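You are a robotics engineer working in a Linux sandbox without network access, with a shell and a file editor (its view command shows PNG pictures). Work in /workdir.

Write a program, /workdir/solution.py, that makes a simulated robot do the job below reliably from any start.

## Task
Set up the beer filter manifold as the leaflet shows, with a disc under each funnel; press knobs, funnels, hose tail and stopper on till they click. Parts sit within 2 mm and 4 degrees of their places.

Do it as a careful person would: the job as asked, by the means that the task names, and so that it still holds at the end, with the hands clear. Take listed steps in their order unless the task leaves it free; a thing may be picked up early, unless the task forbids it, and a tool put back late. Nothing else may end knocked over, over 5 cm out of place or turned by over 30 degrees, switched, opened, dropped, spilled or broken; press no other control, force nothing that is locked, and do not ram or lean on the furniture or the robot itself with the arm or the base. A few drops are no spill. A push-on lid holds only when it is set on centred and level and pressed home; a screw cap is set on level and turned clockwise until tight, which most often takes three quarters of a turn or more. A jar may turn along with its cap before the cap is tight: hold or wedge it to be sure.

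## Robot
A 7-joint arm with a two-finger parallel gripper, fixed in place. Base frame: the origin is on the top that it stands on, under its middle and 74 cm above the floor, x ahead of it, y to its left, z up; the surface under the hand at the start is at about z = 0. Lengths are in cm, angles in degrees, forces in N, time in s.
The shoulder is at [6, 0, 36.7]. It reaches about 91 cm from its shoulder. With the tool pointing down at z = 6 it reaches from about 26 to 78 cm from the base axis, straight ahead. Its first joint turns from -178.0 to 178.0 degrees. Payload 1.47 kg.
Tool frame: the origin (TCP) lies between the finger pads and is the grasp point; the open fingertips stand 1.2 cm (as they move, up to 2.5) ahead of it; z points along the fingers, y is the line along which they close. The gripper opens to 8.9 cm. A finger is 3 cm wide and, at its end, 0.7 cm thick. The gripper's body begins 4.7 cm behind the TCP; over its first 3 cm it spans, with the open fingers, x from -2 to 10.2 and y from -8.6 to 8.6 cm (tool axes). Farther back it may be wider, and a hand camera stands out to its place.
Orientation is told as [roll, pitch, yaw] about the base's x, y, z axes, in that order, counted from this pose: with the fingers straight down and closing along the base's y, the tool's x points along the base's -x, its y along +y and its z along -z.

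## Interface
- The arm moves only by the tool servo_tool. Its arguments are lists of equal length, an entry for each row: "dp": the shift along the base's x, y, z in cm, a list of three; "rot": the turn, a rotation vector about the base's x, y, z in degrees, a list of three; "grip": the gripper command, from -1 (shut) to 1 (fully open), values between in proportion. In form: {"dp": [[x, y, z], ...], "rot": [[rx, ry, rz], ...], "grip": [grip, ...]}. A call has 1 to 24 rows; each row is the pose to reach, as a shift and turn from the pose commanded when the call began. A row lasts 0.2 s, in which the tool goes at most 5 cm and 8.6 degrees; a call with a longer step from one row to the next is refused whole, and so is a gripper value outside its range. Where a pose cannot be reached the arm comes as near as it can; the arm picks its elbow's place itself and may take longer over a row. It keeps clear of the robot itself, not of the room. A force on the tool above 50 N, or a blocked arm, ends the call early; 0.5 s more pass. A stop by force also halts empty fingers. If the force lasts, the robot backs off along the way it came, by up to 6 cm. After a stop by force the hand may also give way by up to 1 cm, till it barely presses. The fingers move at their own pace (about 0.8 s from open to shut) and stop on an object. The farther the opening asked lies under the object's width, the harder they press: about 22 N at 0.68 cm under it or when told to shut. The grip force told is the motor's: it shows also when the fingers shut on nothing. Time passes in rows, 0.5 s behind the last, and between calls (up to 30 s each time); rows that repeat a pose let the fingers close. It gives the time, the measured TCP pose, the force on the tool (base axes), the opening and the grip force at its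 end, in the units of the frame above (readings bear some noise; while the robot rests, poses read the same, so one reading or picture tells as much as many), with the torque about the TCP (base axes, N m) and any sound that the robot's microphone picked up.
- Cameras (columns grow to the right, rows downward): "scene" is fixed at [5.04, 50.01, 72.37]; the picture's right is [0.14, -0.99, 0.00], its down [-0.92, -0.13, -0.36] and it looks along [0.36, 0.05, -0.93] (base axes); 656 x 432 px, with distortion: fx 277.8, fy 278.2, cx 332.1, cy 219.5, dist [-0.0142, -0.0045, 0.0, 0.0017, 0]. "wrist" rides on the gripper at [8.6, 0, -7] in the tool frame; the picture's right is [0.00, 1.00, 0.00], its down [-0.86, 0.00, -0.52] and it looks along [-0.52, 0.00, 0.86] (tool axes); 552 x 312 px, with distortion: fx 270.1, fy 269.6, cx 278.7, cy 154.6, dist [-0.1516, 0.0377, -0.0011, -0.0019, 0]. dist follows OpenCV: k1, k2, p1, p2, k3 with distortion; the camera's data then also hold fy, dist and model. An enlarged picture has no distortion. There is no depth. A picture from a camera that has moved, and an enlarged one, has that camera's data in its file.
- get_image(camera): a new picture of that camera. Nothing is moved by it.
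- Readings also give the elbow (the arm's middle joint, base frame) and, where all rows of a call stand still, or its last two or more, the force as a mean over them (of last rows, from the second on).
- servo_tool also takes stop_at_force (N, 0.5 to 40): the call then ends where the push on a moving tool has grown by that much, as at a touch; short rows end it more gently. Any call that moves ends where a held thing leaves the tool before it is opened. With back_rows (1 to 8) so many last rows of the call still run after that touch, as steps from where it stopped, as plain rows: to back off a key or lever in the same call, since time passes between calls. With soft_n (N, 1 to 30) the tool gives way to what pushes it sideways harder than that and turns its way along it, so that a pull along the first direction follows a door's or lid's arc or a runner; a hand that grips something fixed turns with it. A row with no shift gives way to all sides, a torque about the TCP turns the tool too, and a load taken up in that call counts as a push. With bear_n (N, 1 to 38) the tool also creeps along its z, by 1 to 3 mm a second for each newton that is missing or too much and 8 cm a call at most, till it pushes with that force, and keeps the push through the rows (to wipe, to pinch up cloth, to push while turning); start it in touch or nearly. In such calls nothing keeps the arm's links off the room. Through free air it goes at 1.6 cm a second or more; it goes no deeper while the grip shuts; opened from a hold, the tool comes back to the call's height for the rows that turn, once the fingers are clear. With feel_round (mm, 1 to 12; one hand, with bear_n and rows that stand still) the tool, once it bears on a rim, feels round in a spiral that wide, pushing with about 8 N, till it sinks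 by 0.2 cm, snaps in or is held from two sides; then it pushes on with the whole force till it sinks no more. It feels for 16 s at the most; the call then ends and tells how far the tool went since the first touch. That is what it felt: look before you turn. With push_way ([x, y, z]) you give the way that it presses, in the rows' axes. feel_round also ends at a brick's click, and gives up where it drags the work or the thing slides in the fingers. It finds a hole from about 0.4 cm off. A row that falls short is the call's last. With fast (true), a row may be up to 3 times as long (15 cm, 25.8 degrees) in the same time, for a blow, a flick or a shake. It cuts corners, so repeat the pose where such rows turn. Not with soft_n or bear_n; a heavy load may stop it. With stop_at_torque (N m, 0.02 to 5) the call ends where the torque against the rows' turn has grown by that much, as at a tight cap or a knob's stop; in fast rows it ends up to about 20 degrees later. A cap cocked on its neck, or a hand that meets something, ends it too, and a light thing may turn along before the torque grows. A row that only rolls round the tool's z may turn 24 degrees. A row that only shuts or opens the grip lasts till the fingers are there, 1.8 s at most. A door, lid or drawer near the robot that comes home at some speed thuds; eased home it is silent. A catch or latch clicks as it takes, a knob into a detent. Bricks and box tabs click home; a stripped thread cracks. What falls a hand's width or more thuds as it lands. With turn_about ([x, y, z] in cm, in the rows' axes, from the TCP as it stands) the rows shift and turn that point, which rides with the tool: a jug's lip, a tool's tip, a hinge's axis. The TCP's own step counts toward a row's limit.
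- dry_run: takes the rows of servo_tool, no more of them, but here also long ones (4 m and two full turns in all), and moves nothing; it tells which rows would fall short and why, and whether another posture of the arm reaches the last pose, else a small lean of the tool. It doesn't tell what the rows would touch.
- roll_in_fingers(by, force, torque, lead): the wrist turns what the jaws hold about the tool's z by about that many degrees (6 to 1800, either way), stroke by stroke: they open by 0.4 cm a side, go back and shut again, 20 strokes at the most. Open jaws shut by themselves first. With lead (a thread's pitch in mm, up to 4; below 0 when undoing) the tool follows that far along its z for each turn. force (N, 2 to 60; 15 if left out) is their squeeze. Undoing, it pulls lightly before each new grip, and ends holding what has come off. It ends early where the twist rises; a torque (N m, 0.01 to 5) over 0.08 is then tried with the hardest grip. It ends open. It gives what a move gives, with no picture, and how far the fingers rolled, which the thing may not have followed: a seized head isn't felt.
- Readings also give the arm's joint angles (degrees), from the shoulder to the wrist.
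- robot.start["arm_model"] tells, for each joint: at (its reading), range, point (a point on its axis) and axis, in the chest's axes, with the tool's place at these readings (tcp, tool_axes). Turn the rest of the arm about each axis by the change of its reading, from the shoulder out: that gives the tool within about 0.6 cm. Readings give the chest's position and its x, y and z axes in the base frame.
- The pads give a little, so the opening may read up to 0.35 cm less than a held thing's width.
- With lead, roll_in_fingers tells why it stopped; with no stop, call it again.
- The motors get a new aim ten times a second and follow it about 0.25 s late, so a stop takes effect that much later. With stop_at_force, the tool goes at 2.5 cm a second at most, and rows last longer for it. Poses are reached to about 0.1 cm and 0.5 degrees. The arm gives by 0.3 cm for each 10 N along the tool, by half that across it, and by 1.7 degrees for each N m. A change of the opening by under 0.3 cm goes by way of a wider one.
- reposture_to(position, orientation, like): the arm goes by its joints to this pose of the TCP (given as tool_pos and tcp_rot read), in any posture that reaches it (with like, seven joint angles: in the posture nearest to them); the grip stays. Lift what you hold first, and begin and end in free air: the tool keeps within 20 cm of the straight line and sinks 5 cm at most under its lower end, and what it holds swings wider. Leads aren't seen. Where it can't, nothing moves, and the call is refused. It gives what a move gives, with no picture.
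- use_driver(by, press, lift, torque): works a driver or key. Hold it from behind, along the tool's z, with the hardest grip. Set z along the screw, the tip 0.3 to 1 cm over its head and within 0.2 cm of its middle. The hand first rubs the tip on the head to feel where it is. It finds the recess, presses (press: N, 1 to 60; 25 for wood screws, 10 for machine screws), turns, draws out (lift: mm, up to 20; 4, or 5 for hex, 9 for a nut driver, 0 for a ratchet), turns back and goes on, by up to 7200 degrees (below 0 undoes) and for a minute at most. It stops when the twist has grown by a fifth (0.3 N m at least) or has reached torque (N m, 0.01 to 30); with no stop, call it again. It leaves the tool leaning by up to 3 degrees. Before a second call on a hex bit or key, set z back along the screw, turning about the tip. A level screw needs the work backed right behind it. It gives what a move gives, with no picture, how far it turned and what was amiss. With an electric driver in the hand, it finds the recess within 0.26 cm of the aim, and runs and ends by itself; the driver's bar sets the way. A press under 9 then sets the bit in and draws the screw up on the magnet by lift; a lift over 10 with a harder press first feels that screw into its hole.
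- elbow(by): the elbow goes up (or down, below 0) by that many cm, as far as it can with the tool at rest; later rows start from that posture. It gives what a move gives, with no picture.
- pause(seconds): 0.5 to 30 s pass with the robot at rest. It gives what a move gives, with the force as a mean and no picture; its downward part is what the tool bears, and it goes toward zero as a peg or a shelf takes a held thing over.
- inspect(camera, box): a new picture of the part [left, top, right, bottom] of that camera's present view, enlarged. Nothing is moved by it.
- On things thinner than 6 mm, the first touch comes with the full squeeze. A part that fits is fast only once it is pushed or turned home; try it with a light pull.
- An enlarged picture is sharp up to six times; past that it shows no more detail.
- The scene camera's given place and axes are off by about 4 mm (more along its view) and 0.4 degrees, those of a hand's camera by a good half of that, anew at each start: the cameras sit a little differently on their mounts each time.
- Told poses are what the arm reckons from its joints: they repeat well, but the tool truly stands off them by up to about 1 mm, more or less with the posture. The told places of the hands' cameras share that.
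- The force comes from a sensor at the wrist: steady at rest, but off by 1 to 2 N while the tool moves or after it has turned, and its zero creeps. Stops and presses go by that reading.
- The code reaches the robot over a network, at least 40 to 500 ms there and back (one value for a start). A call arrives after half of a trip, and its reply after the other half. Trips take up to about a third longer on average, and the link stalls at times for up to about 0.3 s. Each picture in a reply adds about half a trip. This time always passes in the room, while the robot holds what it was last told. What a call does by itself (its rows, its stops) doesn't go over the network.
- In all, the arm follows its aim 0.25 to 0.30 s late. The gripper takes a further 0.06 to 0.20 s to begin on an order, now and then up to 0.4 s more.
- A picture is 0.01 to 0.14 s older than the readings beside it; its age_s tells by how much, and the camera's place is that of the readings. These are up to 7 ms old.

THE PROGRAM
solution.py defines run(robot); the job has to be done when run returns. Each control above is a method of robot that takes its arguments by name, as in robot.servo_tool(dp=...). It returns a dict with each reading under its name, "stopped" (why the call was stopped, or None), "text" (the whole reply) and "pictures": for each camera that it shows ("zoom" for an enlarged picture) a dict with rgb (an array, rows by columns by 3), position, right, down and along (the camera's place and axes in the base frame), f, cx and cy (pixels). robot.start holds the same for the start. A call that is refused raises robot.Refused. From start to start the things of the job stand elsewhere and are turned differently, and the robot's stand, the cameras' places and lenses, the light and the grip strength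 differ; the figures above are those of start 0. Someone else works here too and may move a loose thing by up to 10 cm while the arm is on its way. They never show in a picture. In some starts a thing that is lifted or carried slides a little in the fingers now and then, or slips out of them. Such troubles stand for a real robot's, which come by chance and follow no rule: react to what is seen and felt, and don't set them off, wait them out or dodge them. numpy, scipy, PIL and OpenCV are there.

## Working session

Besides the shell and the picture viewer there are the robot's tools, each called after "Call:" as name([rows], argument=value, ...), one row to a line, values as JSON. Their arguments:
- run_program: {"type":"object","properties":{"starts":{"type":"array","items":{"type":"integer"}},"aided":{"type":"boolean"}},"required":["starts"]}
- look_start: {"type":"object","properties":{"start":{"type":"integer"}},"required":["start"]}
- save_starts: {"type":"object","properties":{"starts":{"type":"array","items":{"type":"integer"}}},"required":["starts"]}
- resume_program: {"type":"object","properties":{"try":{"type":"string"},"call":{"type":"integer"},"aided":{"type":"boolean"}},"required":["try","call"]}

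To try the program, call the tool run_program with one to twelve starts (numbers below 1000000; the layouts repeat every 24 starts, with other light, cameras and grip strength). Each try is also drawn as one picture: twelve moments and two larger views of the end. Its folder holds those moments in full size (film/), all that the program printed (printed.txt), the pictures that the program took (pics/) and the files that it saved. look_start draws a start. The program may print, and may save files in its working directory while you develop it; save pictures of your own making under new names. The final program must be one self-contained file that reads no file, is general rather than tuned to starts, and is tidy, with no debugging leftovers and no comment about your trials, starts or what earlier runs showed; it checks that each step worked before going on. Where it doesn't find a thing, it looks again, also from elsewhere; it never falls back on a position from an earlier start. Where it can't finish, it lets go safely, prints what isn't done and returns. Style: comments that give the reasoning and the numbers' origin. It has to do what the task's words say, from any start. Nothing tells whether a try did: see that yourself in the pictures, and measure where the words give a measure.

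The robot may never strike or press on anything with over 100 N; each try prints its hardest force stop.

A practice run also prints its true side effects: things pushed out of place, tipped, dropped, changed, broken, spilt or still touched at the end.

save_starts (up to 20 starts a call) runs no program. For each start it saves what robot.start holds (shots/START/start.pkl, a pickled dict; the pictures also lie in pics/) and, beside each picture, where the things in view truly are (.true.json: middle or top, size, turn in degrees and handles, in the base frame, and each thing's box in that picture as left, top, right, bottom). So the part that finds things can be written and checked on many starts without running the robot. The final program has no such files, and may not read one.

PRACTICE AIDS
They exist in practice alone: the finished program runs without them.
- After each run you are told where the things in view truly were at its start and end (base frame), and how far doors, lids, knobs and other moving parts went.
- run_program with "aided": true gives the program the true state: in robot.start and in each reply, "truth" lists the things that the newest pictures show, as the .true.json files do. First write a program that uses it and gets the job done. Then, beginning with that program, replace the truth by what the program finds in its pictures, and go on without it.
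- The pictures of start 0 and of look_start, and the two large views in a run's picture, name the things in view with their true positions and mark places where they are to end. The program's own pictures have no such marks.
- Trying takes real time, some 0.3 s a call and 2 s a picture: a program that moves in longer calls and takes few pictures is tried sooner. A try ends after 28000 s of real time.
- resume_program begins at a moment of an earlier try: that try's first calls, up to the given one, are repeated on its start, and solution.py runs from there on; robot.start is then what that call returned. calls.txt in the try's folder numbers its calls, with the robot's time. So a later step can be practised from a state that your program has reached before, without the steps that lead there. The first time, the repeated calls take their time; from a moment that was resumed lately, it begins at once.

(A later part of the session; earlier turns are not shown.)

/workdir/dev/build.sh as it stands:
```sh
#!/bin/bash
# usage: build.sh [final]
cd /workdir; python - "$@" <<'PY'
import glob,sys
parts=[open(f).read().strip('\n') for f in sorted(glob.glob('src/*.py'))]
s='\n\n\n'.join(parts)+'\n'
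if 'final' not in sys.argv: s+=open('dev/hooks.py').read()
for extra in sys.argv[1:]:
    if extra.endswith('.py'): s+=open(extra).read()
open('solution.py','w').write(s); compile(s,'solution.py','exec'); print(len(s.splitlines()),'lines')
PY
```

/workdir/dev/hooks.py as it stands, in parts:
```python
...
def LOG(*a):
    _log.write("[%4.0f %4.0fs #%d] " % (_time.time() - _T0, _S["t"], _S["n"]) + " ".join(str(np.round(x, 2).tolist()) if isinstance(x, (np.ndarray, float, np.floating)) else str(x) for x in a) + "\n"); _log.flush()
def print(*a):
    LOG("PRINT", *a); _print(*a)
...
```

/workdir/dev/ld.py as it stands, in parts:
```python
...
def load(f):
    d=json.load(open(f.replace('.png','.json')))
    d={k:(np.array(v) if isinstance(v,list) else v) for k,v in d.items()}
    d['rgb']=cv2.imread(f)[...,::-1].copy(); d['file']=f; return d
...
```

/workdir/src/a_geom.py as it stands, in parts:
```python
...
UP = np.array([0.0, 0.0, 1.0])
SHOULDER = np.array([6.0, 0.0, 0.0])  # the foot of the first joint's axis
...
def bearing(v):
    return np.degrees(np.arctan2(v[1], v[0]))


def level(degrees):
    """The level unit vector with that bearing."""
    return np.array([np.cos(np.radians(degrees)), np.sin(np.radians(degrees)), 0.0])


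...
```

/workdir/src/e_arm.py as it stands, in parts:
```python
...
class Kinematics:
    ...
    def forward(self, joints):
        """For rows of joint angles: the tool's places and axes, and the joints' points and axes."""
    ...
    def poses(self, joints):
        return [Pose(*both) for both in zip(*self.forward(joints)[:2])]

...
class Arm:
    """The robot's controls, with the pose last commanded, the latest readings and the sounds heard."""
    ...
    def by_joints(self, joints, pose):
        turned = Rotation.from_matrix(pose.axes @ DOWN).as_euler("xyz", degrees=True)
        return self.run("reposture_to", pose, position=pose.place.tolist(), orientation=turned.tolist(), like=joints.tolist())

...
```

```bash
cd /workdir; grep -n "insert\|PRESSED\|heard\|STOPPED\|FEEL" runs/016_start3/log.txt | cut -c1-200; echo; grep -n "insert\|PRESSED\|heard\|STOPPED\|FEEL" runs/016_start6/log.txt | cut -c1-220; echo;  grep -n "insert\|PRESSED\|heard\|STOPPED\|FEEL" runs/012_start0/log.txt | cut -c1-220; ls runs/016_start6 | grep -v "^m[0-9]"; cat runs/016_start6/printed.txt | tail -20 | cut -c1-300
```

```text
17:[ 140  170s #97]   insert True [0.01, -0.01, -0.04] F [-0.09, -0.99, 1.05] ['snap']
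25:[ 177  215s #125]   insert True [0.03, -0.0, -0.06] F [2.08, -0.89, 2.79] ['snap']
34:[ 214  259s #154]   insert True [-0.03, -0.04, -0.04] F [-0.27, 0.43, 0.8] ['snap']
45:[ 258  307s #184]   insert True [0.04, 0.01, -0.06] F [0.22, -0.4, -0.08] ['snap']
56:[ 296  356s #219]   insert True [0.07, 0.04, -0.06] F [0.91, -0.14, 0.41] ['snap']
69:[ 373  456s #273]   insert True [0.02, -0.0, -0.01] F [-0.06, 0.5, -0.7] []
77:[ 419  510s #306]   insert True [0.07, -0.01, -0.02] F [0.46, 0.19, -0.2] []
122:[ 836  985s #577]   insert True [-0.01, 0.02, 0.02] F [-0.25, -0.21, -0.01] []
130:[ 861 1028s #606]   insert True [0.07, -0.05, -0.07] F [-0.04, -0.14, -0.3] []
139:[ 887 1074s #637]   insert True [-0.08, -0.01, -0.02] F [0.01, -0.0, -0.6] []
148:[ 914 1121s #668]   insert True [0.07, 0.02, -0.15] F [-0.91, -0.24, -0.78] []
157:[ 940 1166s #698]   insert True [0.04, 0.0, -0.05] F [-0.23, 0.57, -0.8] ['snap']
165:[ 969 1218s #730]   insert True [0.06, -0.04, -0.02] F [-0.02, 0.1, -0.2] ['snap']
175:[ 997 1263s #759]   insert True [0.06, -0.03, -0.02] F [-0.09, 0.11, -0.8] ['snap']
183:[1027 1309s #791]   insert True [0.01, 0.01, 0.02] F [-0.07, 0.19, -0.6] []
192:[1056 1350s #819]   insert True [0.03, 0.02, -0.01] F [0.32, -0.59, -0.6] []
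201:[1095 1393s #847]   insert True [0.05, -0.04, 0.03] F [-0.15, 0.42, -0.8] []

13:[ 103  143s #97]   insert True [-0.09, 0.0, -0.03] F [-0.62, -0.48, 0.6] ['snap']
21:[ 135  190s #128]   insert True [0.02, 0.01, -0.06] F [0.06, 0.0, -0.22] []
23:[ 137  193s #131]   PRESSED []
27:[ 143  201s #138]   PRESSED []
34:[ 176  246s #163]     ['heard: pop']
38:[ 188  257s #172]   insert True [-0.0, -0.01, -0.06] F [2.46, 0.22, 2.72] ['snap']
47:[ 237  308s #206]   insert True [-0.01, -0.02, -0.04] F [1.28, -0.18, 3.3] ['snap']
60:[ 329  404s #263]   insert True [-0.02, -0.08, -0.02] F [-1.16, -0.69, -0.63] ['snap']
75:[ 440  524s #319]   insert True [0.08, 0.01, -0.05] F [0.18, 0.12, -0.45] ['snap']
83:[ 475  576s #352]   insert True [0.05, 0.03, -0.03] F [-0.05, -0.64, -0.9] []
92:[ 507  622s #380]   insert True [0.04, 0.06, -0.02] F [0.07, 0.12, 0.3] []
100:[ 538  668s #411]   insert True [0.03, -0.01, -0.0] F [0.06, -0.6, -0.6] []
108:[ 564  708s #440]   insert True [-0.01, 0.06, -0.05] F [-0.25, -0.15, -0.4] []
116:[ 590  747s #468]   insert True [-0.02, 0.09, -0.07] F [-0.12, 0.59, -0.5] []
122:[ 608  780s #488]     ['heard: thud']
123:[ 608  780s #488]     STOPPED the held thing left the tool; the commanded pose is now the measured one [28.07, -5.62, 18.94] [0.0, -0.2, -0.1] 0.0

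10:[  83  106s #74]     ['heard: snap']
11:[  83  106s #74]   insert [0.03, 0.01, 0.07] F [-0.1, 0.2, -0.1] ['snap']
19:[ 110  150s #104]   insert [0.06, 0.01, 0.95] F [-0.3, -0.1, 0.8] []
22:[ 120  161s #114]   insert [0.07, -0.03, 1.06] F [0.3, -0.3, 0.3] []
25:[ 129  173s #124]   insert [0.07, -0.02, 0.87] F [0.6, 0.1, -0.3] []
39:[ 178  244s #171]     ['heard: snap']
40:[ 178  244s #171]   insert [0.09, -0.0, 0.03] F [0.1, 0.3, 0.8] ['snap']
48:[ 205  283s #196]     ['heard: snap']
49:[ 205  283s #196]   insert [-0.05, 0.0, 0.06] F [-0.4, -0.1, 0.8] ['snap']
57:[ 224  314s #219]   insert [-0.02, 0.01, 1.21] F [-0.7, -0.8, 0.9] []
60:[ 233  324s #226]     ['heard: snap']
61:[ 233  324s #226]   insert [-0.04, -0.0, 0.02] F [0.0, 0.4, 0.5] ['snap']
69:[ 258  359s #252]     ['heard: snap']
70:[ 258  359s #252]   insert [0.03, 0.03, 0.07] F [-1.3, 1.0, -0.1] ['snap']
78:[ 289  396s #274]   insert [0.03, 0.02, 0.01] F [-1.1, 0.1, 0.4] []
86:[ 319  442s #305]   insert [0.03, -0.01, -0.03] F [-0.2, -0.5, 0.5] []
94:[ 359  484s #334]   insert [0.06, 0.02, -0.14] F [-2.0, -1.7, 5.5] []
102:[ 390  521s #361]   insert [-0.02, 0.01, 0.15] F [-0.2, 0.4, 0.0] []
110:[ 418  555s #386]   insert [0.03, 0.01, 0.02] F [-0.1, -0.4, 1.1] []
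118:[ 445  590s #411]   insert [0.05, 0.02, 0.02] F [0.1, -0.7, 0.7] []
126:[ 475  628s #438]     ['heard: snap']
127:[ 475  628s #438]   insert [0.11, 0.07, -0.04] F [0.1, 0.1, 0.3] ['snap']
135:[ 501  664s #462]     ['heard: snap']
136:[ 501  664s #462]   insert [0.08, 0.04, -0.05] F [0.1, 0.2, 0.0] ['snap']
144:[ 527  702s #489]     ['heard: snap']
145:[ 527  702s #489]   insert [-0.09, 0.06, 0.15] F [-1.0, 1.0, 0.9] ['snap']
153:[ 550  739s #516]   insert [0.11, 0.03, -0.03] F [-0.4, 0.4, 1.1] []
161:[ 574  776s #541]   insert [0.11, 0.1, 0.01] F [0.2, 0.0, 1.5] []
169:[ 600  816s #569]   insert [0.03, 0.12, -0.0] F [0.2, -0.3, 0.6] []
calls.txt
film
film.png
log.txt
pics
printed.txt
solution.py
Looking again, as the stopper is not where it was.
Looking again, as there is no way to grasp the stopper.
Looking again, as it slipped out of the fingers.
Looking again, as there is no way to grasp the disc.
Looking again, as a move was refused: it found no way there; nothing moved.
Looking again, as a move was refused: it found no way there; nothing moved.
Looking again, as a move was refused: it found no way there; nothing moved.
Looking again, as a move was refused: it found no way there; nothing moved.
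Looking again, as a move was refused: it found no way there; nothing moved.
Looking again, as a move was refused: it found no way there; nothing moved.
Looking again, as a move was refused: it found no way there; nothing moved.
Looking again, as a move was refused: it found no way there; nothing moved.
Stopped, as a disc could not be put on.
Not done: the funnel on the left socket.
Not done: the lid on the left socket.
Not done: the funnel on the middle socket.
Not done: the lid on the middle socket.
Not done: the disc on the right socket.
Not done: the funnel on the right socket.
Not done: the lid on the right socket.
```

```bash
cd /workdir; python dev/brief.py runs/016_start{2,3,6,7} 2>&1 | cut -c1-210 | grep -v "PRINT Not done" | awk '!s[$0]++' | head -150
```

```text
===== runs/016_start2
   #74 found 17; weak:  
#105 PLAN valve knob [44.48, 44.07, 0.0] t0 -> middle valve a0 w2.4 tip [0.0, 0.25] gaps 2.85 0.82
   #137 STOPPED stopped in row 7: the force on the tool passed its limit at 50 N (the readings are from after the stop); the commanded pose is now the measured one [24.7, 13.85, 9.3] [-0.2, -0.1, -0.1] 0.27 
   #138 PRESSED ['snap'] 
#197 PLAN stopper [50.0, -14.86, 0.0] t0 -> black port a0 w2.1 tip [0.0, 1.55] gaps 1.59 0.37
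   #221 FEEL [0.02, 0.07, 1.12] 
#313 PLAN disc [32.01, -10.56, 1.8] t0 -> left socket a0 w4.0 tip [0.0, 0.2] gaps 0.47 4.49
   #340 FEEL [-0.05, 0.08, 0.0] 
   #341 insert False [-0.06, 0.11, -0.3] F [0.61, 0.2, -2.02] [] 
   #352 FEEL [-0.03, 0.04, 0.02] 
   #353 insert False [-0.04, 0.07, -0.31] F [0.35, -0.05, -1.51] [] 
   #367 FEEL [-0.05, 0.03, 0.01] 
   #368 insert False [-0.0, -0.04, -0.36] F [-0.26, -0.46, -1.88] [] 
   #369 PRINT Looking again, as the disc did not go into its seat. 
   #374 ['heard: thud'] 
   #374 STOPPED the held thing left the tool; the commanded pose is now the measured one [45.83, -35.93, 17.96] [1.4, 0.8, -0.5] 0.0 
   #374 PRINT Looking again, as it slipped out of the fingers. 
   #385 look_round [45.83, -35.93, 17.96] gone [] new [('disc', [46.0, -38.5, 0.3], 0, np.float64(0.99))] 
#627 PLAN lid [51.35, 40.74, 0.0] t0 -> right socket a0 w1.6 tip [0.0, 1.15] gaps 4.1 4.61
   #667 END (762s)
===== runs/016_start3
   #73 found 17; weak: head[-1.8, 74.0, 2.4]:0.56t89 
#100 PLAN valve knob [21.08, -2.53, 0.0] t0 -> middle valve a-25 w2.4 tip [-0.06, 0.81] gaps 1.08 0.99
#187 PLAN stopper [48.9, -15.95, 1.0] t0 -> black port a0 w2.1 tip [0.0, 1.55] gaps 1.28 0.36
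   #191 look 0.71 d [0.05, 0.17, -1.0] tilt 0.0 low -0.0 along% -1.15 
   #192 PRINT Looking again, as the stopper lies otherwise than it seemed. 
#222 PLAN filter head [-1.81, 74.04, 2.39] t89 -> left socket a-70 w4.8 tip [-0.7, 4.37] gaps 37.28 1.53
   #228 look none 
   #229 PRINT Looking again, as the filter head is not where it was. 
   #239 look_round [-4.4, 73.48, 2.4] gone [] new [] 
#276 PLAN filter head [18.32, -68.47, 0.0] t0 -> middle socket a0 w4.8 tip [0.0, 3.48] gaps 7.59 2.7
   #356 found 10; weak: head[-1.6, 71.8, 2.4]:0.56t89 
#356 PLAN filter head [-1.57, 71.82, 2.37] t89 -> right socket a55 w4.8 tip [0.74, 4.11] gaps 35.76 1.87
   #361 look none 
   #362 PRINT Looking again, as the filter head is not where it was. 
   #371 look_round [-4.17, 71.27, 2.39] gone [] new [] 
   #418 found 10; weak: head[-16.1, -30.2, 3.3]:0.55t100 
#418 PLAN filter head [-16.09, -30.24, 3.35] t100 -> right socket a55 w4.8 tip [0.27, 3.7] gaps 8.54 1.43
   #423 look none 
   #424 PRINT Looking again, as the filter head is not where it was. 
   #434 look_round [-13.49, -30.25, 2.84] gone [] new [] 
   #481 found 10; weak: head[66.6, 41.9, 0.9]:0.55t69 
   #481 PRINT Looking again, as there is no way to grasp the filter head. 
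   #491 look_round [66.71, 44.39, 1.79] gone [] new [('filter head', [70.3, 45.0, 1.0], 77, np.float64(0.44))] 
   #491 PRINT Looking again, as there is no way to grasp the filter head. 
   #500 look_round [70.29, 44.96, 1.04] gone [] new [] 
   #547 found 10; weak: head[20.7, -40.3, 1.3]:0.59t75 
#547 PLAN filter head [20.68, -40.34, 1.31] t75 -> right socket a-25 w4.8 tip [-0.46, 3.63] gaps 0.95 2.71
   #571 load 0.7 d [-0.26, 0.0, 0.07] turn [0.06, -4.43, -0.03] 
#640 PLAN disc [33.31, -57.15, 1.8] t0 -> right socket a0 w4.0 tip [0.0, 0.2] gaps 0.47 4.39
   #671 check disc True flat 0.86 [-0.05, -0.16] free 0.99 along% 0.48 tilt 0.58 
#822 PLAN lid [37.66, 26.67, 0.0] t0 -> right socket a0 w1.6 tip [0.0, 1.15] gaps 21.98 4.86
   #861 END (1108s)
===== runs/016_start6
   #73 found 17; weak: tail[34.3, -28.1, 1.0]:0.57t86 
#100 PLAN valve knob [44.47, 37.45, 0.0] t0 -> middle valve a-13 w2.4 tip [-0.09, 0.56] gaps 5.04 0.83
   #131 PRESSED [] 
   #135 PRINT Looking again, as the valve knob is not home. 
   #138 PRESSED [] 
   #141 PRINT Looking again, as the valve knob is not home. 
   #151 look_round [22.77, 6.88, 4.8] gone [] new [] 
#151 PLAN valve knob [22.79, 6.88, 4.85] t0 -> middle valve a-25 w2.4 tip [-1.32, 0.96] gaps 0.45 0.94
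   #156 look 0.9 d [0.03, 0.01, -0.02] tilt 0.0 low 4.83 along% 0.0 
   #159 look 0.8 d [-0.01, 0.0, 0.0] tilt 0.0 low 4.83 along% 0.0 
   #163 ['heard: pop'] 
#209 PLAN hose tail [34.26, -28.08, 0.96] t86 -> [11.08, -52.2, 1.04] a-90 w2.1 tip [-0.5, 0.9] gaps 0.42 7.38
#231 PLAN hose tail [11.12, -52.26, 0.95] t89 -> red port a-55 w1.1 tip [0.1, 3.24] gaps 5.79 1.1
   #257 load 0.75 d [-0.02, -0.03, 0.63] turn [-0.26, -4.09, 0.38] 
#266 PLAN stopper [42.22, -2.98, 0.0] t0 -> black port a0 w2.1 tip [0.0, 1.55] gaps 1.49 0.39
   #273 look none 
   #274 PRINT Looking again, as the stopper is not where it was. 
   #283 look_round [42.3, -2.99, 1.6] gone [] new [('stopper', [25.4, 8.4, 1.6], 0, np.float64(0.71))] 
   #283 PRINT Looking again, as there is no way to grasp the stopper. 
   #293 look_round [25.37, 8.38, 1.6] gone [] new [('stopper', [41.9, 4.7, 1.1], 93, np.float64(0.75))] 
#293 PLAN stopper [41.76, 6.28, 1.2] t93 -> black port a55 w2.1 tip [-0.26, 1.7] gaps 1.84 0.07
#471 PLAN disc [28.67, -33.94, 1.8] t0 -> right socket a0 w4.0 tip [0.0, 0.2] gaps 0.47 4.0
   #488 ['heard: thud'] 
   #488 STOPPED the held thing left the tool; the commanded pose is now the measured one [28.07, -5.62, 18.94] [0.0, -0.2, -0.1] 0.0 
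   #488 PRINT Looking again, as it slipped out of the fingers. 
   #498 look_round [28.07, -5.62, 18.94] gone [] new [('disc', [16.9, -10.4, 0.3], 0, np.float64(0.96))] 
   #498 PRINT Looking again, as there is no way to grasp the disc. 
   #499 PRINT Looking again, as a move was refused: it found no way there; nothing moved. 
   #499 PRINT Stopped, as a disc could not be put on. 
   #501 END (629s)
===== runs/016_start7
   #72 found 17; weak: tail[50.6, -12.7, 1.0]:0.57t88 
#102 PLAN valve knob [44.65, 20.84, 0.0] t0 -> middle valve a0 w2.4 tip [0.0, 0.25] gaps 4.17 0.78
   #127 FEEL [0.04, 0.03, 0.83] 
#131 PLAN valve knob [13.53, 53.26, 0.0] t0 -> right valve a-13 w2.4 tip [0.52, 0.52] gaps 5.89 0.35
   #139 look none 
   #140 PRINT Looking again, as the valve knob is not where it was. 
   #150 look_round [13.47, 53.28, 1.0] gone [] new [('valve knob', [19.2, 60.5, 1.0], 0, np.float64(0.93))] 
#150 PLAN valve knob [19.19, 60.51, 0.0] t0 -> right valve a-13 w2.4 tip [0.52, 0.52] gaps 4.89 0.35
   #180 check valve knob True flat 0.73 [-0.15, -0.05] free 0.87 along% -0.87 tilt 0.18 
   #180 PRESSED [] 
   #183 PRINT Looking again, as the valve knob is not home. 
   #186 PRESSED [] 
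   #189 PRINT Looking again, as the valve knob is not home. 
   #211 look_round [18.91, 9.57, 4.8] gone [] new [] 
#211 PLAN valve knob [18.88, 9.58, 4.96] t0 -> right valve a-25 w2.4 tip [-1.32, 0.96] gaps 0.55 0.92
   #215 look 0.88 d [0.01, -0.02, -0.02] tilt 0.0 low 4.95 along% 0.0 
   #218 look 0.84 d [0.03, 0.04, 0.03] tilt 0.0 low 4.98 along% 0.0 
#234 PLAN hose tail [50.64, -12.65, 1.01] t88 -> [17.49, -51.18, 1.04] a-90 w2.1 tip [-0.5, 1.5] gaps 0.13 8.03
#257 PLAN hose tail [17.48, -51.24, 1.05] t90 -> red port a-55 w2.1 tip [0.0, 2.1] gaps 3.61 0.19
#639 PLAN lid [35.77, 67.08, 0.0] t0 -> right socket a6 w1.6 tip [0.06, 1.25] gaps 29.33 4.36
   #677 END (741s)
```

```bash
cd /workdir; sed -n 78,108p runs/016_start2/log.txt | cut -c1-200; ls runs/016_start2/m3[1-7]*; cat dev/sheet.py
```

```text
[ 356  465s #313] PLAN disc [32.01, -10.56, 1.8] t0 -> left socket a0 w4.0 tip [0.0, 0.2] gaps 0.47 4.49
[ 359  470s #317]   look 0.99 d [-0.02, 0.04, 0.0] tilt 0.0 low 1.8 along% 0.57
[ 362  474s #320]   look 0.97 d [0.0, -0.02, 0.0] tilt 0.0 low 1.8 along% 0.59
[ 369  485s #327]   took err [-0.06, 0.1, -0.09] gap 3.92 F [-0.2, 0.0, 0.0]
[ 376  494s #333]   seat True 0.85 d [0.03, 0.04]
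[ 379  496s #336]   load 0.78 d [-0.1, 0.01, -0.11] turn [-0.59, 1.65, -0.0]
[ 413  518s #340]   FEEL [-0.05, 0.08, 0.0]
[ 415  520s #341]   insert False [-0.06, 0.11, -0.3] F [0.61, 0.2, -2.02] []
[ 420  524s #345]   seat True 0.87 d [-0.05, -0.03]
[ 423  527s #348]   load 0.79 d [-0.04, -0.02, -0.03] turn [-0.15, 0.62, -0.0]
[ 450  549s #352]   FEEL [-0.03, 0.04, 0.02]
[ 452  550s #353]   insert False [-0.04, 0.07, -0.31] F [0.35, -0.05, -1.51] []
[ 456  555s #357]   seat True 0.86 d [0.05, -0.01]
[ 458  557s #360]   load 0.77 d [-0.05, -0.02, -0.02] turn [-0.05, 1.77, -0.02]
[ 487  582s #367]   FEEL [-0.05, 0.03, 0.01]
[ 489  583s #368]   insert False [-0.0, -0.04, -0.36] F [-0.26, -0.46, -1.88] []
[ 491  585s #369] PRINT Looking again, as the disc did not go into its seat.
[ 492  585s #370]   load 0.77 d [-0.02, -0.0, 0.02] turn [-0.33, 1.38, 0.0]
[ 497  593s #374]     ['heard: thud']
[ 497  593s #374]     STOPPED the held thing left the tool; the commanded pose is now the measured one [45.83, -35.93, 17.96] [1.4, 0.8, -0.5] 0.0
[ 497  593s #374] PRINT Looking again, as it slipped out of the fingers.
[ 508  612s #385] look_round [45.83, -35.93, 17.96] gone [] new [('disc', [46.0, -38.5, 0.3], 0, np.float64(0.99))]
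[ 508  612s #385] PLAN disc [32.47, -18.57, 1.8] t0 -> left socket a0 w4.0 tip [0.0, 0.2] gaps 0.47 3.89
[ 512  618s #390]   look 0.99 d [-0.05, 0.07, 0.0] tilt 0.0 low 1.8 along% 0.6
[ 515  623s #393]   look 0.98 d [0.01, 0.0, 0.0] tilt 0.0 low 1.8 along% 0.7
[ 520  631s #397]   took err [0.03, -0.01, 0.0] gap 3.89 F [0.1, 0.1, 0.1]
[ 528  640s #403]   seat True 0.79 d [-0.07, -0.02]
[ 530  643s #406]   load 0.7 d [-0.1, 0.02, 0.15] turn [-0.14, -0.55, 0.0]
[ 535  648s #409]   insert True [0.02, -0.03, -0.04] F [-0.0, -0.14, -0.4] []
[ 537  652s #412]   check disc True flat 0.79 [0.03, 0.0] free 0.97 along% 0.26 tilt 0.22
[ 538  652s #412] PLAN disc [32.91, -26.56, 1.8] t0 -> middle socket a0 w4.0 tip [0.0, 0.2] gaps 0.47 4.45
runs/016_start2/m313_checkhead.jpg
runs/016_start2/m317_lookdisc.jpg
runs/016_start2/m320_lookdisc.jpg
runs/016_start2/m333_seat.jpg
runs/016_start2/m336_loaddisc.jpg
runs/016_start2/m345_seat.jpg
runs/016_start2/m348_loaddisc.jpg
runs/016_start2/m357_seat.jpg
runs/016_start2/m360_loaddisc.jpg
runs/016_start2/m370_loaddisc.jpg
import sys,cv2,numpy as np
def sheet(files,out,cols=3,scale=1.0,label=True):
    ims=[cv2.imread(f) for f in files]
    ims=[cv2.resize(i,None,fx=scale,fy=scale,interpolation=cv2.INTER_AREA if scale<1 else cv2.INTER_CUBIC) for i in ims]
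    h=max(i.shape[0] for i in ims);w=max(i.shape[1] for i in ims)
    rows=(len(ims)+cols-1)//cols
    S=np.zeros((rows*h,cols*w,3),np.uint8)
    for k,i in enumerate(ims):
        if label: cv2.putText(i,files[k][-34:],(4,14),0,0.45,(0,255,255),1)
        S[k//cols*h:k//cols*h+i.shape[0],k%cols*w:k%cols*w+i.shape[1]]=i
    cv2.imwrite(out,S)
if __name__=='__main__':
    sheet(sys.argv[4:],sys.argv[1],int(sys.argv[2]),float(sys.argv[3]))
```

```bash
cd /workdir; python dev/sheet.py dev/s.png 2 1.2 runs/016_start2/m336_loaddisc.jpg runs/016_start2/m348_loaddisc.jpg runs/016_start2/m370_loaddisc.jpg runs/016_start2/m406_loaddisc.jpg
```

```text
(no output)
```

View /workdir/dev/s.png

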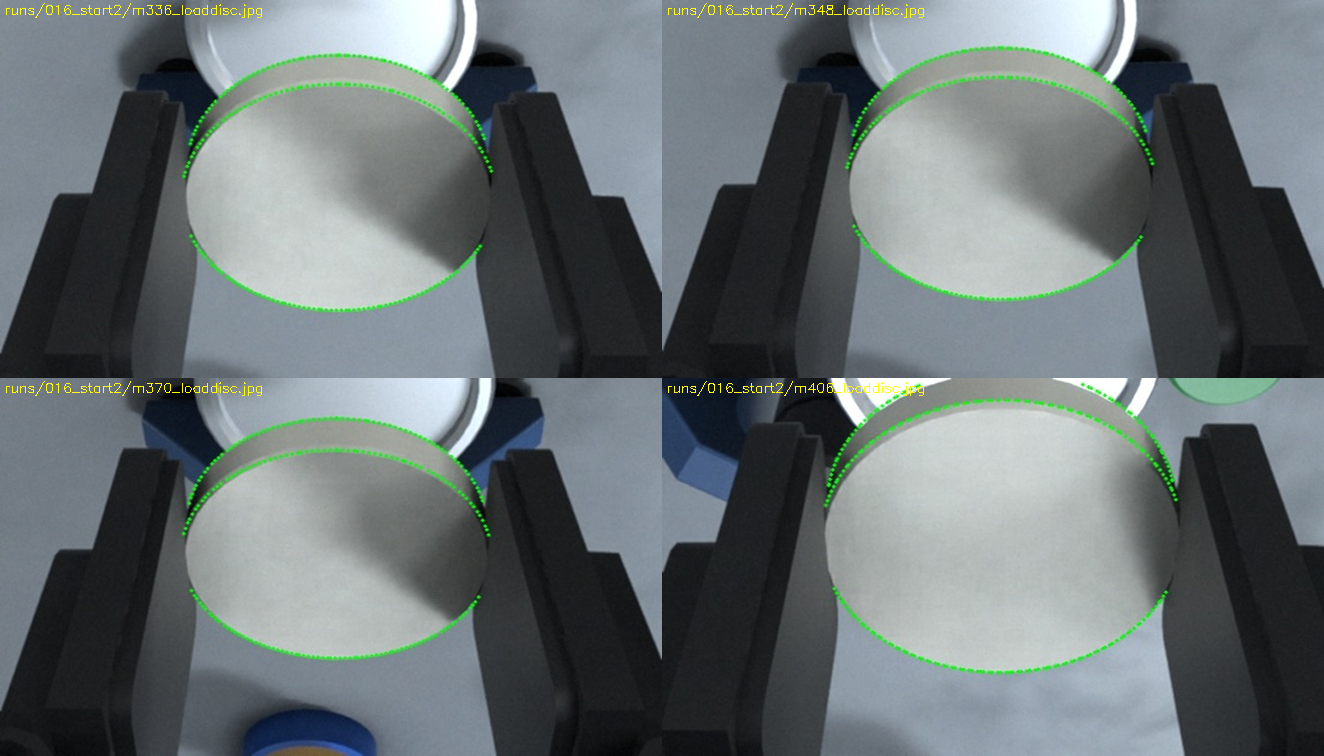

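```bash
cd /workdir; cat dev/x3.py | head -70; sed -n 484,505p runs/016_start6/calls.txt; grep -n "found\|manifold \[" runs/016_start6/log.txt | cut -c1-900; cat dev/t6.py
```

```text
def quick(robot):
    J=Job(robot); A=J.arm; B=J.bench
    A.line(Pose([*A.tool.place[:2], 42], A.tool.axes), 4)
    L=Pose((45,22,0),turn([0,0,-2])); B.fixtures=leaflet_blocks(L); B.manifold=Pose((28.21,20.91,0),turn([0,0,90.1]))
    A.rig.error=Pose([0.09,0,0.37],turn([-0.11,0.27,-0.07])); B.spread=(-40,90)
    B.loose=[Thing(k,Pose(p),1) for k,p in ((KNOB,(33,65.1,0)),(KNOB,(44.7,62.9,0)),(KNOB,(29.8,72.3,0)),(TAIL,(38.33,11,0)),(STOPPER,(42.05,23.1,0)),(HEAD,(36.3,-22.3,0)),(HEAD,(17.4,17.7,0)),(HEAD,(49.6,-14.6,0)),
       (DISC,(26.1,-11.2,1.8)),(DISC,(26,-3.2,1.8)),(DISC,(26.2,-19.2,1.8)),(FUNNEL,(6.9,45,0)),(FUNNEL,(10,56.3,0)),(FUNNEL,(19.8,65.2,0)),(LID,(18.9,50.4,0)),(LID,(43.5,52.7,0)),(LID,(1,69.1,0)))]
    return J,A,B
def run(robot):
    J,A,B=quick(robot)
    for idx,kind in ((0,KNOB),(0,STOPPER)):
        th=[t for t in B.loose if t.kind is kind][idx]
        trip=J.trip=J.approach(th); J.take(trip); J.sight(trip); seat=trip.station.seat(B.manifold)
        B.go(trip.place.arrival,trip.place.joints)
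        ax=A.tool.axes
        for off,mode in [((x,0),0) for x in (0,0.1,-0.1,0.17,-0.17,0.25,-0.25)]+[((0,y),0) for y in (0.1,-0.1,0.17,-0.17,0.25,-0.25)]+[((0.25,0),1),((0,-0.25),1),((-0.35,0),1),((0.25,0),2),((0,0.25),2)]:
            J.measure_load()
            gate=J.bearing_on(seat.shifted(UP*(kind.entry+0.3)+ax[:,0]*off[0]+ax[:,1]*off[1]))
            A.line(gate,0.4,stop_at_force=4); A.trim(gate); e0=(A.held().place-seat.place)@ax; f0=A.force
            ok=A.shift(-UP*1.0,0.15,stop_at_force=9 if mode==0 else 4); e1=(A.held().place-seat.place)@ax
            LOG("TRY",kind.name,off,mode,"ok" if ok else "JAM","gate",e0[:2],"end",e1[:2],"in",kind.entry+e1[2],"F",(A.force-f0)@ax)
            if mode and not ok:
                if mode==1: r=A.note(robot.servo_tool(dp=[[0,0,0]]*3,rot=[[0,0,0]]*3,grip=[-1]*3,bear_n=6,feel_round=4,push_way=[0,0,-1]))
                else: r=A.note(robot.servo_tool(dp=[[0,0,-0.1*k] for k in range(1,9)],rot=[[0,0,0]]*8,grip=[-1]*8,soft_n=1.5))
                A.aim=A.tool; e1=(A.held().place-seat.place)@ax
                LOG("   feel",e1[:2],"in",kind.entry+e1[2],"F",(A.force-f0)@ax,r["stopped"],r["text"].split("chest axes")[1][55:400])
            A.shift(UP*(kind.entry+1.5-(A.held().place-seat.place)[2]),0.5)
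        J.put_on(trip)
484 769.9 s servo_tool
485 771.8 s servo_tool
486 775.1 s servo_tool
487 777.5 s reposture_to
488 779.5 s reposture_to
489 781.4 s servo_tool
490 783.0 s reposture_to
491 784.2 s pause
492 784.4 s inspect
493 787.6 s reposture_to
494 788.8 s pause
495 789.0 s inspect
496 792.2 s reposture_to
497 793.4 s pause
498 793.6 s inspect
499 802.6 s reposture_to
500 808.5 s servo_tool
501 810.3 s servo_tool
5:[  80  106s #73]   manifold [28.0, 7.21, 0.0] -86.86 rig [0.01, -0.3, 0.11] [-0.08, 0.03, 0.22] racks 11
6:[  80  106s #73]   found nnel[22.5, 56.8, 0.0]:0.91 nnel[5.3, 36.8, 0.0]:0.82 nnel[26.0, 33.2, 0.0]:0.78 lid[19.5, 45.3, 0.0]:0.96 lid[56.6, 47.3, 0.0]:0.95 lid[40.8, 17.5, 0.0]:0.95 disc[28.7, -33.9, 1.8]:1.00 disc[28.7, -26.0, 1.8]:0.99 disc[28.7, -18.0, 1.8]:0.99 knob[44.5, 37.4, 0.0]:0.91 knob[45.3, 45.5, 0.0]:0.91 knob[14.8, 26.5, 0.0]:0.83 tail[34.3, -28.1, 1.0]:0.57t86 head[26.0, -44.8, 0.0]:0.80 head[50.1, -31.6, 0.0]:0.74 head[7.3, -28.0, 0.0]:0.70 pper[42.2, -3.0, 0.0]:0.89
127:[ 625  803s #499] PRINT Looking again, as a move was refused: it found no way there; nothing moved.
129:[ 625  803s #499] PRINT Looking again, as a move was refused: it found no way there; nothing moved.
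131:[ 625  803s #499] PRINT Looking again, as a move was refused: it found no way there; nothing moved.
133:[ 626  803s #499] PRINT Looking again, as a move was refused: it found no way there; nothing moved.
135:[ 626  803s #499] PRINT Looking again, as a move was refused: it found no way there; nothing moved.
137:[ 626  803s #499] PRINT Looking again, as a move was refused: it found no way there; nothing moved.
139:[ 626  803s #499] PRINT Looking again, as a move was refused: it found no way there; nothing moved.
141:[ 626  803s #499] PRINT Looking again, as a move was refused: it found no way there; nothing moved.
exec(open('/workdir/dev/off.py').read())
for _f in ('e_arm','f_plan'): exec(compile(open(f'/workdir/src/{_f}.py').read(),_f,'exec'))
import pickle
class R: pass
for s in map(int,sys.argv[1:]):
    r=R(); r.start=pickle.load(open(f'shots/{s}/start.pkl','rb')); A=Arm(r); P=Planner(A)
    L,M,Rk,TH=pickle.load(open(f'dev/w{s}.pkl','rb')); st=manifold_stations()
    TH=[Thing(KINDS[k],p,1) for k,p in TH]; TH=[grounded(t,t.middle+UP*40,0.6) for t in TH]; fixed=ROBOT_STAND+leaflet_blocks(L)+Rk+[b for t in TH for b in t.stand()]
    out=[]; T0=time.time()
    for kind in KINDS:
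        for th in sorted([t for t in TH if t.kind is kind],key=lambda t:-t.tilt):
            x=[x for x in st if x.wants() is kind][0]; t0=time.time()
            blocks=fixed+manifold_frame_blocks(M)+[b for y in st if y is not x for b in y.blocks(M)]+[b for t in TH if t is not th for b in t.blocks()]
            tr=P.trip(th,x.seat(M).shifted(UP*(0.3 if kind is DISC else 0)),x.blocks(M),blocks)
            if tr:
                g,pk,pl=tr.grasp,tr.pick,tr.place; tip=g.tool.apply([0,0,fingertip(g.width)])
                out.append('%s t%d a%.0f w%.1f tip(%.1f,%.2f) gap%.1f/%.1f %.0fs'%(kind.name[-4:],th.tilt,angle(g.tool.axis,-UP)*np.sign(g.tool.axis[0]),g.width,tip[0],tip[2],pk.gap,pl.gap,time.time()-t0))
            else: out.append('%s t%d NONE %s'%(kind.name,th.tilt,th.middle.round(0)))
            TH.remove(th); x.filled+=1
    print(s,'%.0fs'%(time.time()-T0),' | '.join(o for i,o in enumerate(out) if s==0 or ' a0 ' not in o or 'gap0.0' in o or 'gap0.1' in o or 'gap0.2' in o),flush=True)
```

View /workdir/runs/016_start6/film.png

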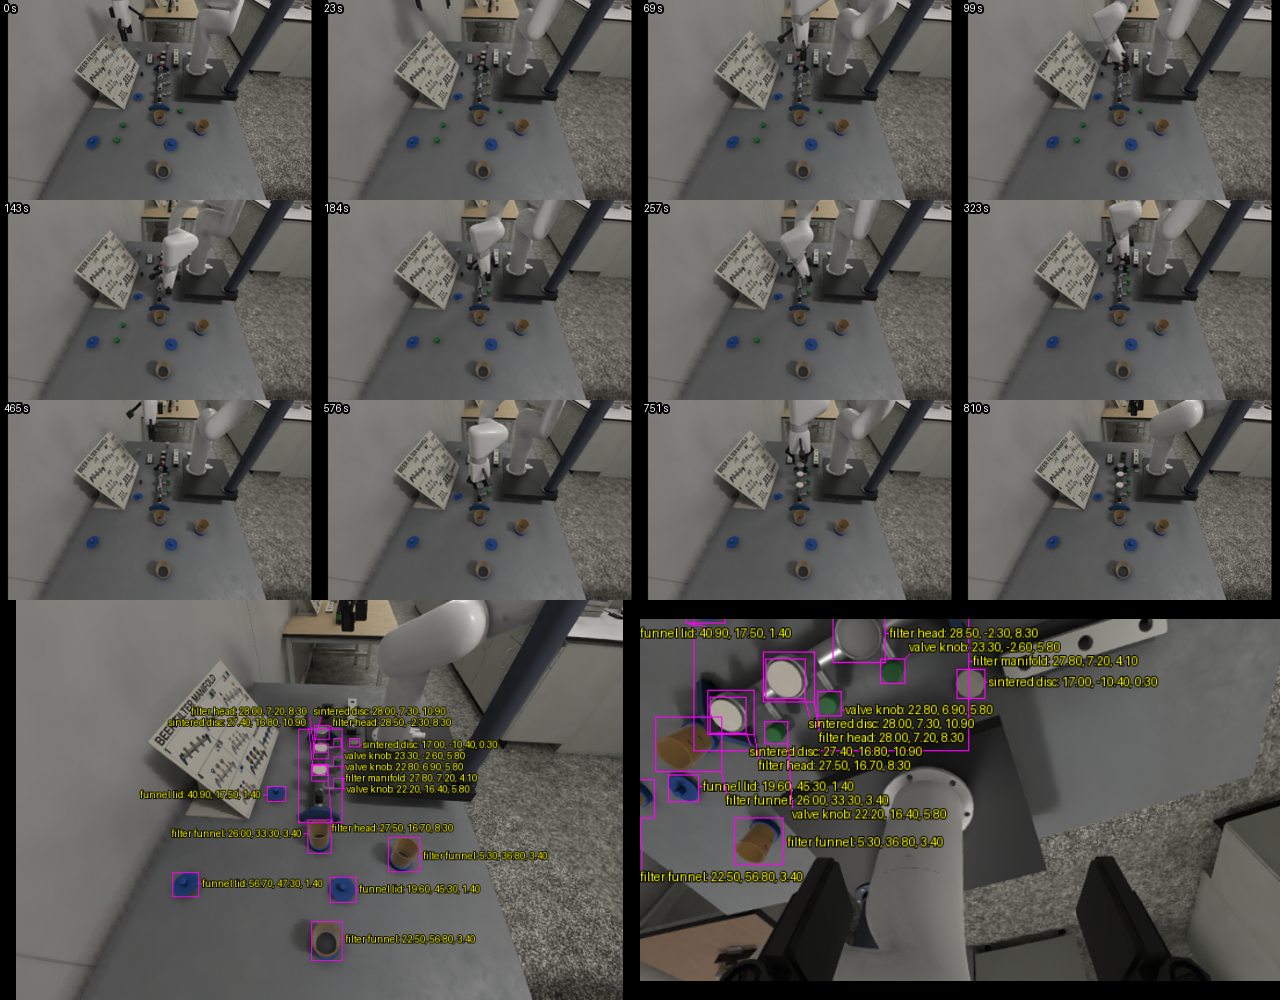

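```bash
cd /workdir; python - <<'E'
import pickle,numpy as np
s=pickle.load(open('shots/6/start.pkl','rb'))
print([k for k in s]); print(s['arm_model']); print({k:(v if k!='rgb' else v.shape) for k,v in s['pictures']['wrist'].items()})
E
cat > dev/x4.py <<'E'
def run(robot):
    LOG([k for k in robot.start]); LOG(robot.start["text"])
    LOG("cwd", _os.getcwd(), _os.path.exists("/workdir/shots/6/start.pkl"), __name__)
    r=robot.pause(seconds=0.5); LOG(r["text"])
    p,rot,j=np.array(r["tool_pos"]),r["tcp_rot"],np.array(r["joint angles"])
    out=level(bearing(p-SHOULDER))
    for name,d in (("same",0*UP),("up",3*UP),("down",-3*UP),("out",3*out),("out8",8*out)):
        try:
            q=robot.reposture_to(position=(p+d).tolist(),orientation=rot,like=j.tolist()); LOG(name,"ok",q["tool_pos"],q["joint angles"])
            q=robot.reposture_to(position=p.tolist(),orientation=rot,like=j.tolist())
        except robot.Refused as e: LOG(name,"refused",e)
E
dev/build.sh dev/x4.py
```

```text
['stopped', 'text', 't', 'tool_pos', 'tcp_rot', 'contact_force', 'torque', 'finger_gap', 'grip_force', 'joint angles', 'elbow', 'chest position', 'chest axes', 'pictures', 'arm_model']
{'at': [72.64, -29.82, -66.62, 132.18, -30.48, 64.1, -156.49], 'range': [[-175.0, 175.0], [-116.0, 118.0], [-175.0, 175.0], [-3.0, 181.0], [-175.0, 175.0], [-95.0, 178.0], [-175.0, 175.0]], 'point': [[6.0, 0.0, 0.0], [6.0, 0.0, 0.0], [1.65, -13.91, 25.42], [6.79, -13.62, 26.46], [39.29, -3.76, 17.52], [39.29, -3.76, 17.52], [46.26, -0.72, 7.83]], 'axis': [[0.0, 0.0, 1.0], [-0.9545, 0.2983, 0.0], [-0.1484, -0.4746, 0.8676], [-0.1411, 0.8785, 0.4564], [0.8249, 0.3592, -0.4364], [-0.3992, 0.9169, 0.0001], [0.0004, 0.0002, -1.0]], 'slides': [False, False, False, False, False, False, False], 'tcp': [46.27, -0.72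, -7.15], 'tool_axes': [[-1.0, -0.0003, -0.0004], [-0.0003, 1.0, 0.0002], [0.0004, 0.0002, -1.0]]}
{'position': array([37.77, -0.77, 36.62]), 'right': array([ 1.e-03,  1.e+00, -2.e-04]), 'down': array([ 8.557e-01, -7.000e-04,  5.175e-01]), 'along': array([ 5.175e-01, -6.000e-04, -8.557e-01]), 'f': 270.1, 'cx': 278.7, 'cy': 154.6, 'fy': 269.6, 'dist': array([-0.1516,  0.0377, -0.0011, -0.0019,  0.    ]), 'model': 'radial', 'age_s': 0.036, 'rgb': (312, 552, 3)}
1696 lines
```

Call:
resume_program(try="016_start6", call=499)

```text
start 6: the program ran to its end; ended at 815 s after 11 calls; force stops 0; side effects: none; picture: runs/017_start6/film.png
truly, at the start (base frame, cm): filter manifold middle [27.8, 7.2, 4.1], turned -87.0 degrees; filter head middle [26.0, -44.8, 2.7], turned -9.0 degrees; sintered disc middle [28.7, -18.0, 2.1], turned -90.0 degrees; funnel lid middle [40.9, 17.5, 1.4], turned 123.0 degrees; filter head middle [7.2, -28.0, 2.7], turned -114.0 degrees; sintered disc middle [28.7, -26.0, 2.1], turned -90.0 degrees; funnel lid middle [56.7, 47.3, 1.4], turned 142.0 degrees; filter head middle [50.2, -31.7, 2.7], turned -90.0 degrees; sintered disc middle [28.7, -34.0, 2.1], turned -90.0 degrees; funnel lid middle [19.6, 45.3, 1.4], turned -120.0 degrees; filter funnel middle [26.0, 33.3, 3.4], turned 0.0 degrees; valve knob middle [14.8, 26.5, 1.0], turned -36.0 degrees; filter funnel middle [5.3, 36.8, 3.4], turned -21.0 degrees; valve knob middle [45.4, 45.5, 1.0], turned -15.0 degrees; filter funnel middle [22.5, 56.8, 3.4], turned 65.0 degrees; valve knob middle [44.6, 37.4, 1.0], turned -152.0 degrees
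truly, at the end (base frame, cm): filter manifold middle [27.8, 7.2, 4.1], turned -87.0 degrees; filter head middle [28.5, -2.3, 8.3], turned 52.0 degrees; sintered disc middle [27.4, 16.8, 10.9], turned -20.0 degrees; funnel lid middle [40.9, 17.5, 1.4], turned 123.0 degrees; filter head middle [27.5, 16.7, 8.3], turned -61.0 degrees; sintered disc middle [28.0, 7.3, 10.9], turned -19.0 degrees; funnel lid middle [56.7, 47.3, 1.4], turned 142.0 degrees; filter head middle [28.0, 7.2, 8.3], turned -36.0 degrees; sintered disc middle [17.0, -10.4, 0.3], turned 9.0 degrees; funnel lid middle [19.6, 45.3, 1.4], turned -120.0 degrees; filter funnel middle [26.0, 33.3, 3.4], turned 0.0 degrees; valve knob middle [22.2, 16.4, 5.8], turned 32.0 degrees; filter funnel middle [5.3, 36.8, 3.4], turned -21.0 degrees; valve knob middle [23.3, -2.6, 5.8], turned -47.0 degrees; filter funnel middle [22.5, 56.8, 3.4], turned 65.0 degrees; valve knob middle [22.8, 6.9, 5.8], turned -62.0 degrees
```

```bash
cd /workdir; cut -c1-600 runs/017_start6/log.txt
```

```text
[ 428    0s #0] ['stopped', 'text', 't', 'tool_pos', 'tcp_rot', 'contact_force', 'torque', 'finger_gap', 'grip_force', 'joint angles', 'elbow', 'chest position', 'chest axes', 'pictures', 'arm_model']
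[ 428    0s #0] t: 802.6
tool_pos: [20.45, -10.35, 30.38]
tcp_rot: [0.5, -5.0, 159.9]
contact_force: [0.2, 0.0, 0.0]
torque: [0.0, 0.02, -0.01]
finger_gap: 0.0
grip_force: 20.5
joint angles: [-35.0, -60.4, 1.2, 163.4, -0.6, 81.8, -14.2]
elbow: [-12.7, 13.2, 55.71]
chest position: [0.02, 0.01, 36.71]
chest axes: [[1.0, 0.0, 0.0], [0.0, 1.0, 0.0], [0.0, 0.0, 1.0]]
[ 428    0s #0] cwd /workdir/runs/017_start6 True <run_path>
[ 428    0s #0] t: 803.8
tool_pos: [20.46, -10.35, 30.37]
tcp_rot: [0.5, -5.0, 159.9]
contact_force: [0.2, 0.0, 0.0]
mean force: [0.18, 0.06, 0.04]
torque: [-0.01, 0.03, -0.01]
finger_gap: 0.0
grip_force: 20.7
joint angles: [-34.9, -60.4, 1.2, 163.4, -0.7, 81.8, -14.1]
elbow: [-12.72, 13.21, 55.8]
chest position: [0.02, 0.01, 36.71]
chest axes: [[1.0, 0.0, 0.0], [0.0, 1.0, 0.0], [0.0, 0.0, 1.0]]
[ 429    0s #0] same ok [20.46, -10.44, 30.35] [-35.0, -60.2, 1.1, 163.3, -0.8, 81.6, -14.3]
[ 430    0s #0] up ok [20.49, -10.44, 33.39] [-34.0, -59.9, 0.3, 158.3, -1.4, 86.3, -13.6]
[ 431    0s #0] down ok [20.43, -10.47, 27.36] [-29.6, -59.7, -3.8, 168.0, -4.9, 76.7, -9.9]
[ 432    0s #0] out ok [22.89, -12.14, 30.32] [-42.9, -51.9, 7.6, 159.9, 4.0, 76.5, -19.4]
[ 433    0s #0] out8 ok [27.0, -15.04, 30.33] [-17.6, -39.2, -14.6, 152.7, -10.9, 71.2, -4.6]
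```

```bash
cd /workdir; ls runs/017_start6/film | head -20; python - <<'E'
import pickle,numpy as np,cv2,glob
ims=[]
for s in (6,0,3,2):
    st=pickle.load(open(f'shots/{s}/start.pkl','rb')); c=st['pictures']['scene']; im=cv2.resize(np.ascontiguousarray(c['rgb'][...,::-1]),None,fx=2,fy=2,interpolation=cv2.INTER_CUBIC)
    im=np.clip(im*1.4,0,255).astype(np.uint8)
    R=np.array([c['right'],c['down'],c['along']]); K=np.array([[c['f'],0,c['cx']],[0,c['fy'],c['cy']],[0,0,1]])
    P=np.array([[-10,17,z] for z in range(10,62,4)],float); q=(P-c['position'])@R.T
    u=cv2.projectPoints(q,np.zeros(3),np.zeros(3),K,np.array(c['dist']))[0][:,0]
    for p in u: cv2.circle(im,tuple((p*2).astype(int).tolist()),3,(0,0,255),-1)
    print(s,c['position']); ims.append(cv2.resize(im,None,fx=.5,fy=.5,interpolation=cv2.INTER_AREA))
cv2.imwrite('dev/s.png',np.vstack([np.hstack(ims[:2]),np.hstack(ims[2:])]))
E
```

```text
00_0s.png
01_23s.png
02_69s.png
03_99s.png
04_143s.png
05_184s.png
06_257s.png
07_323s.png
08_465s.png
09_576s.png
10_751s.png
11_815s.png
6 [22.   64.92 56.34]
0 [ 5.04 50.01 72.37]
3 [ 22.03 -64.95  72.33]
2 [21.98 64.94 72.33]
```

View /workdir/dev/s.png

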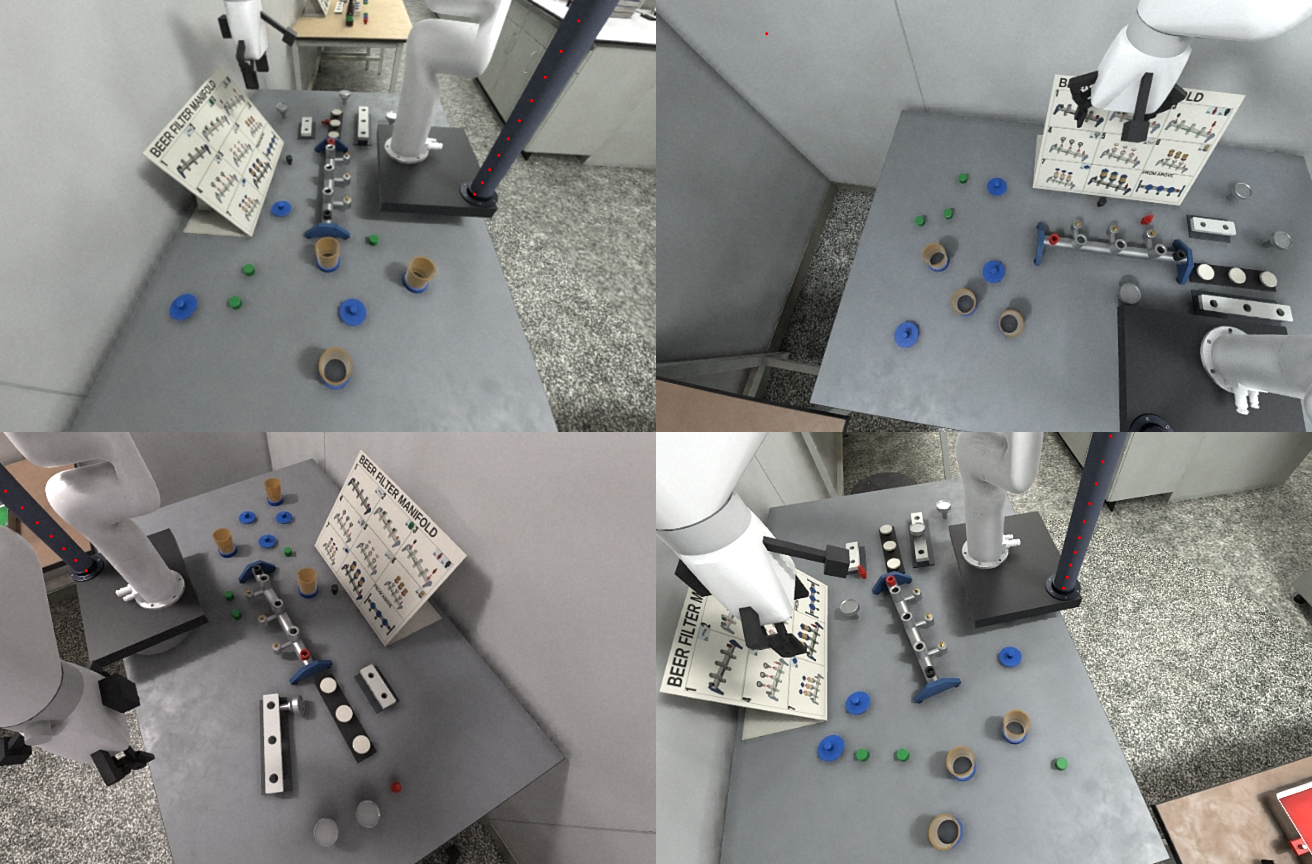

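```bash
cd /workdir; cat > dev/x4.py <<'E'
def run(robot):
    A=Arm(robot); K=A.kinematics; j0=A.joints.copy(); p0=A.tool
    LOG(K.forward(j0[None])[2][0])
    for name,d in (("j1-10",[-10,0,0,0,0,0,0]),("j1-25",[-25,0,0,0,0,0,0]),("j1-44",[-44,0,0,0,0,0,0]),("j1+20",[20,0,0,0,0,0,0]),("j1-20,j2+15",[-20,15,0,-10,0,0,0]),("j7",[0,0,0,0,0,0,70])):
        j=j0+d; p=K.poses(j[None])[0]
        try:
            A.by_joints(j,p); LOG(name,"ok",A.tool.place,A.joints,robot.pause(seconds=0.5)["elbow"]); A.by_joints(j0,p0)
        except Setback as e: LOG(name,"refused",e)
E
dev/build.sh dev/x4.py
```

```text
1693 lines
```

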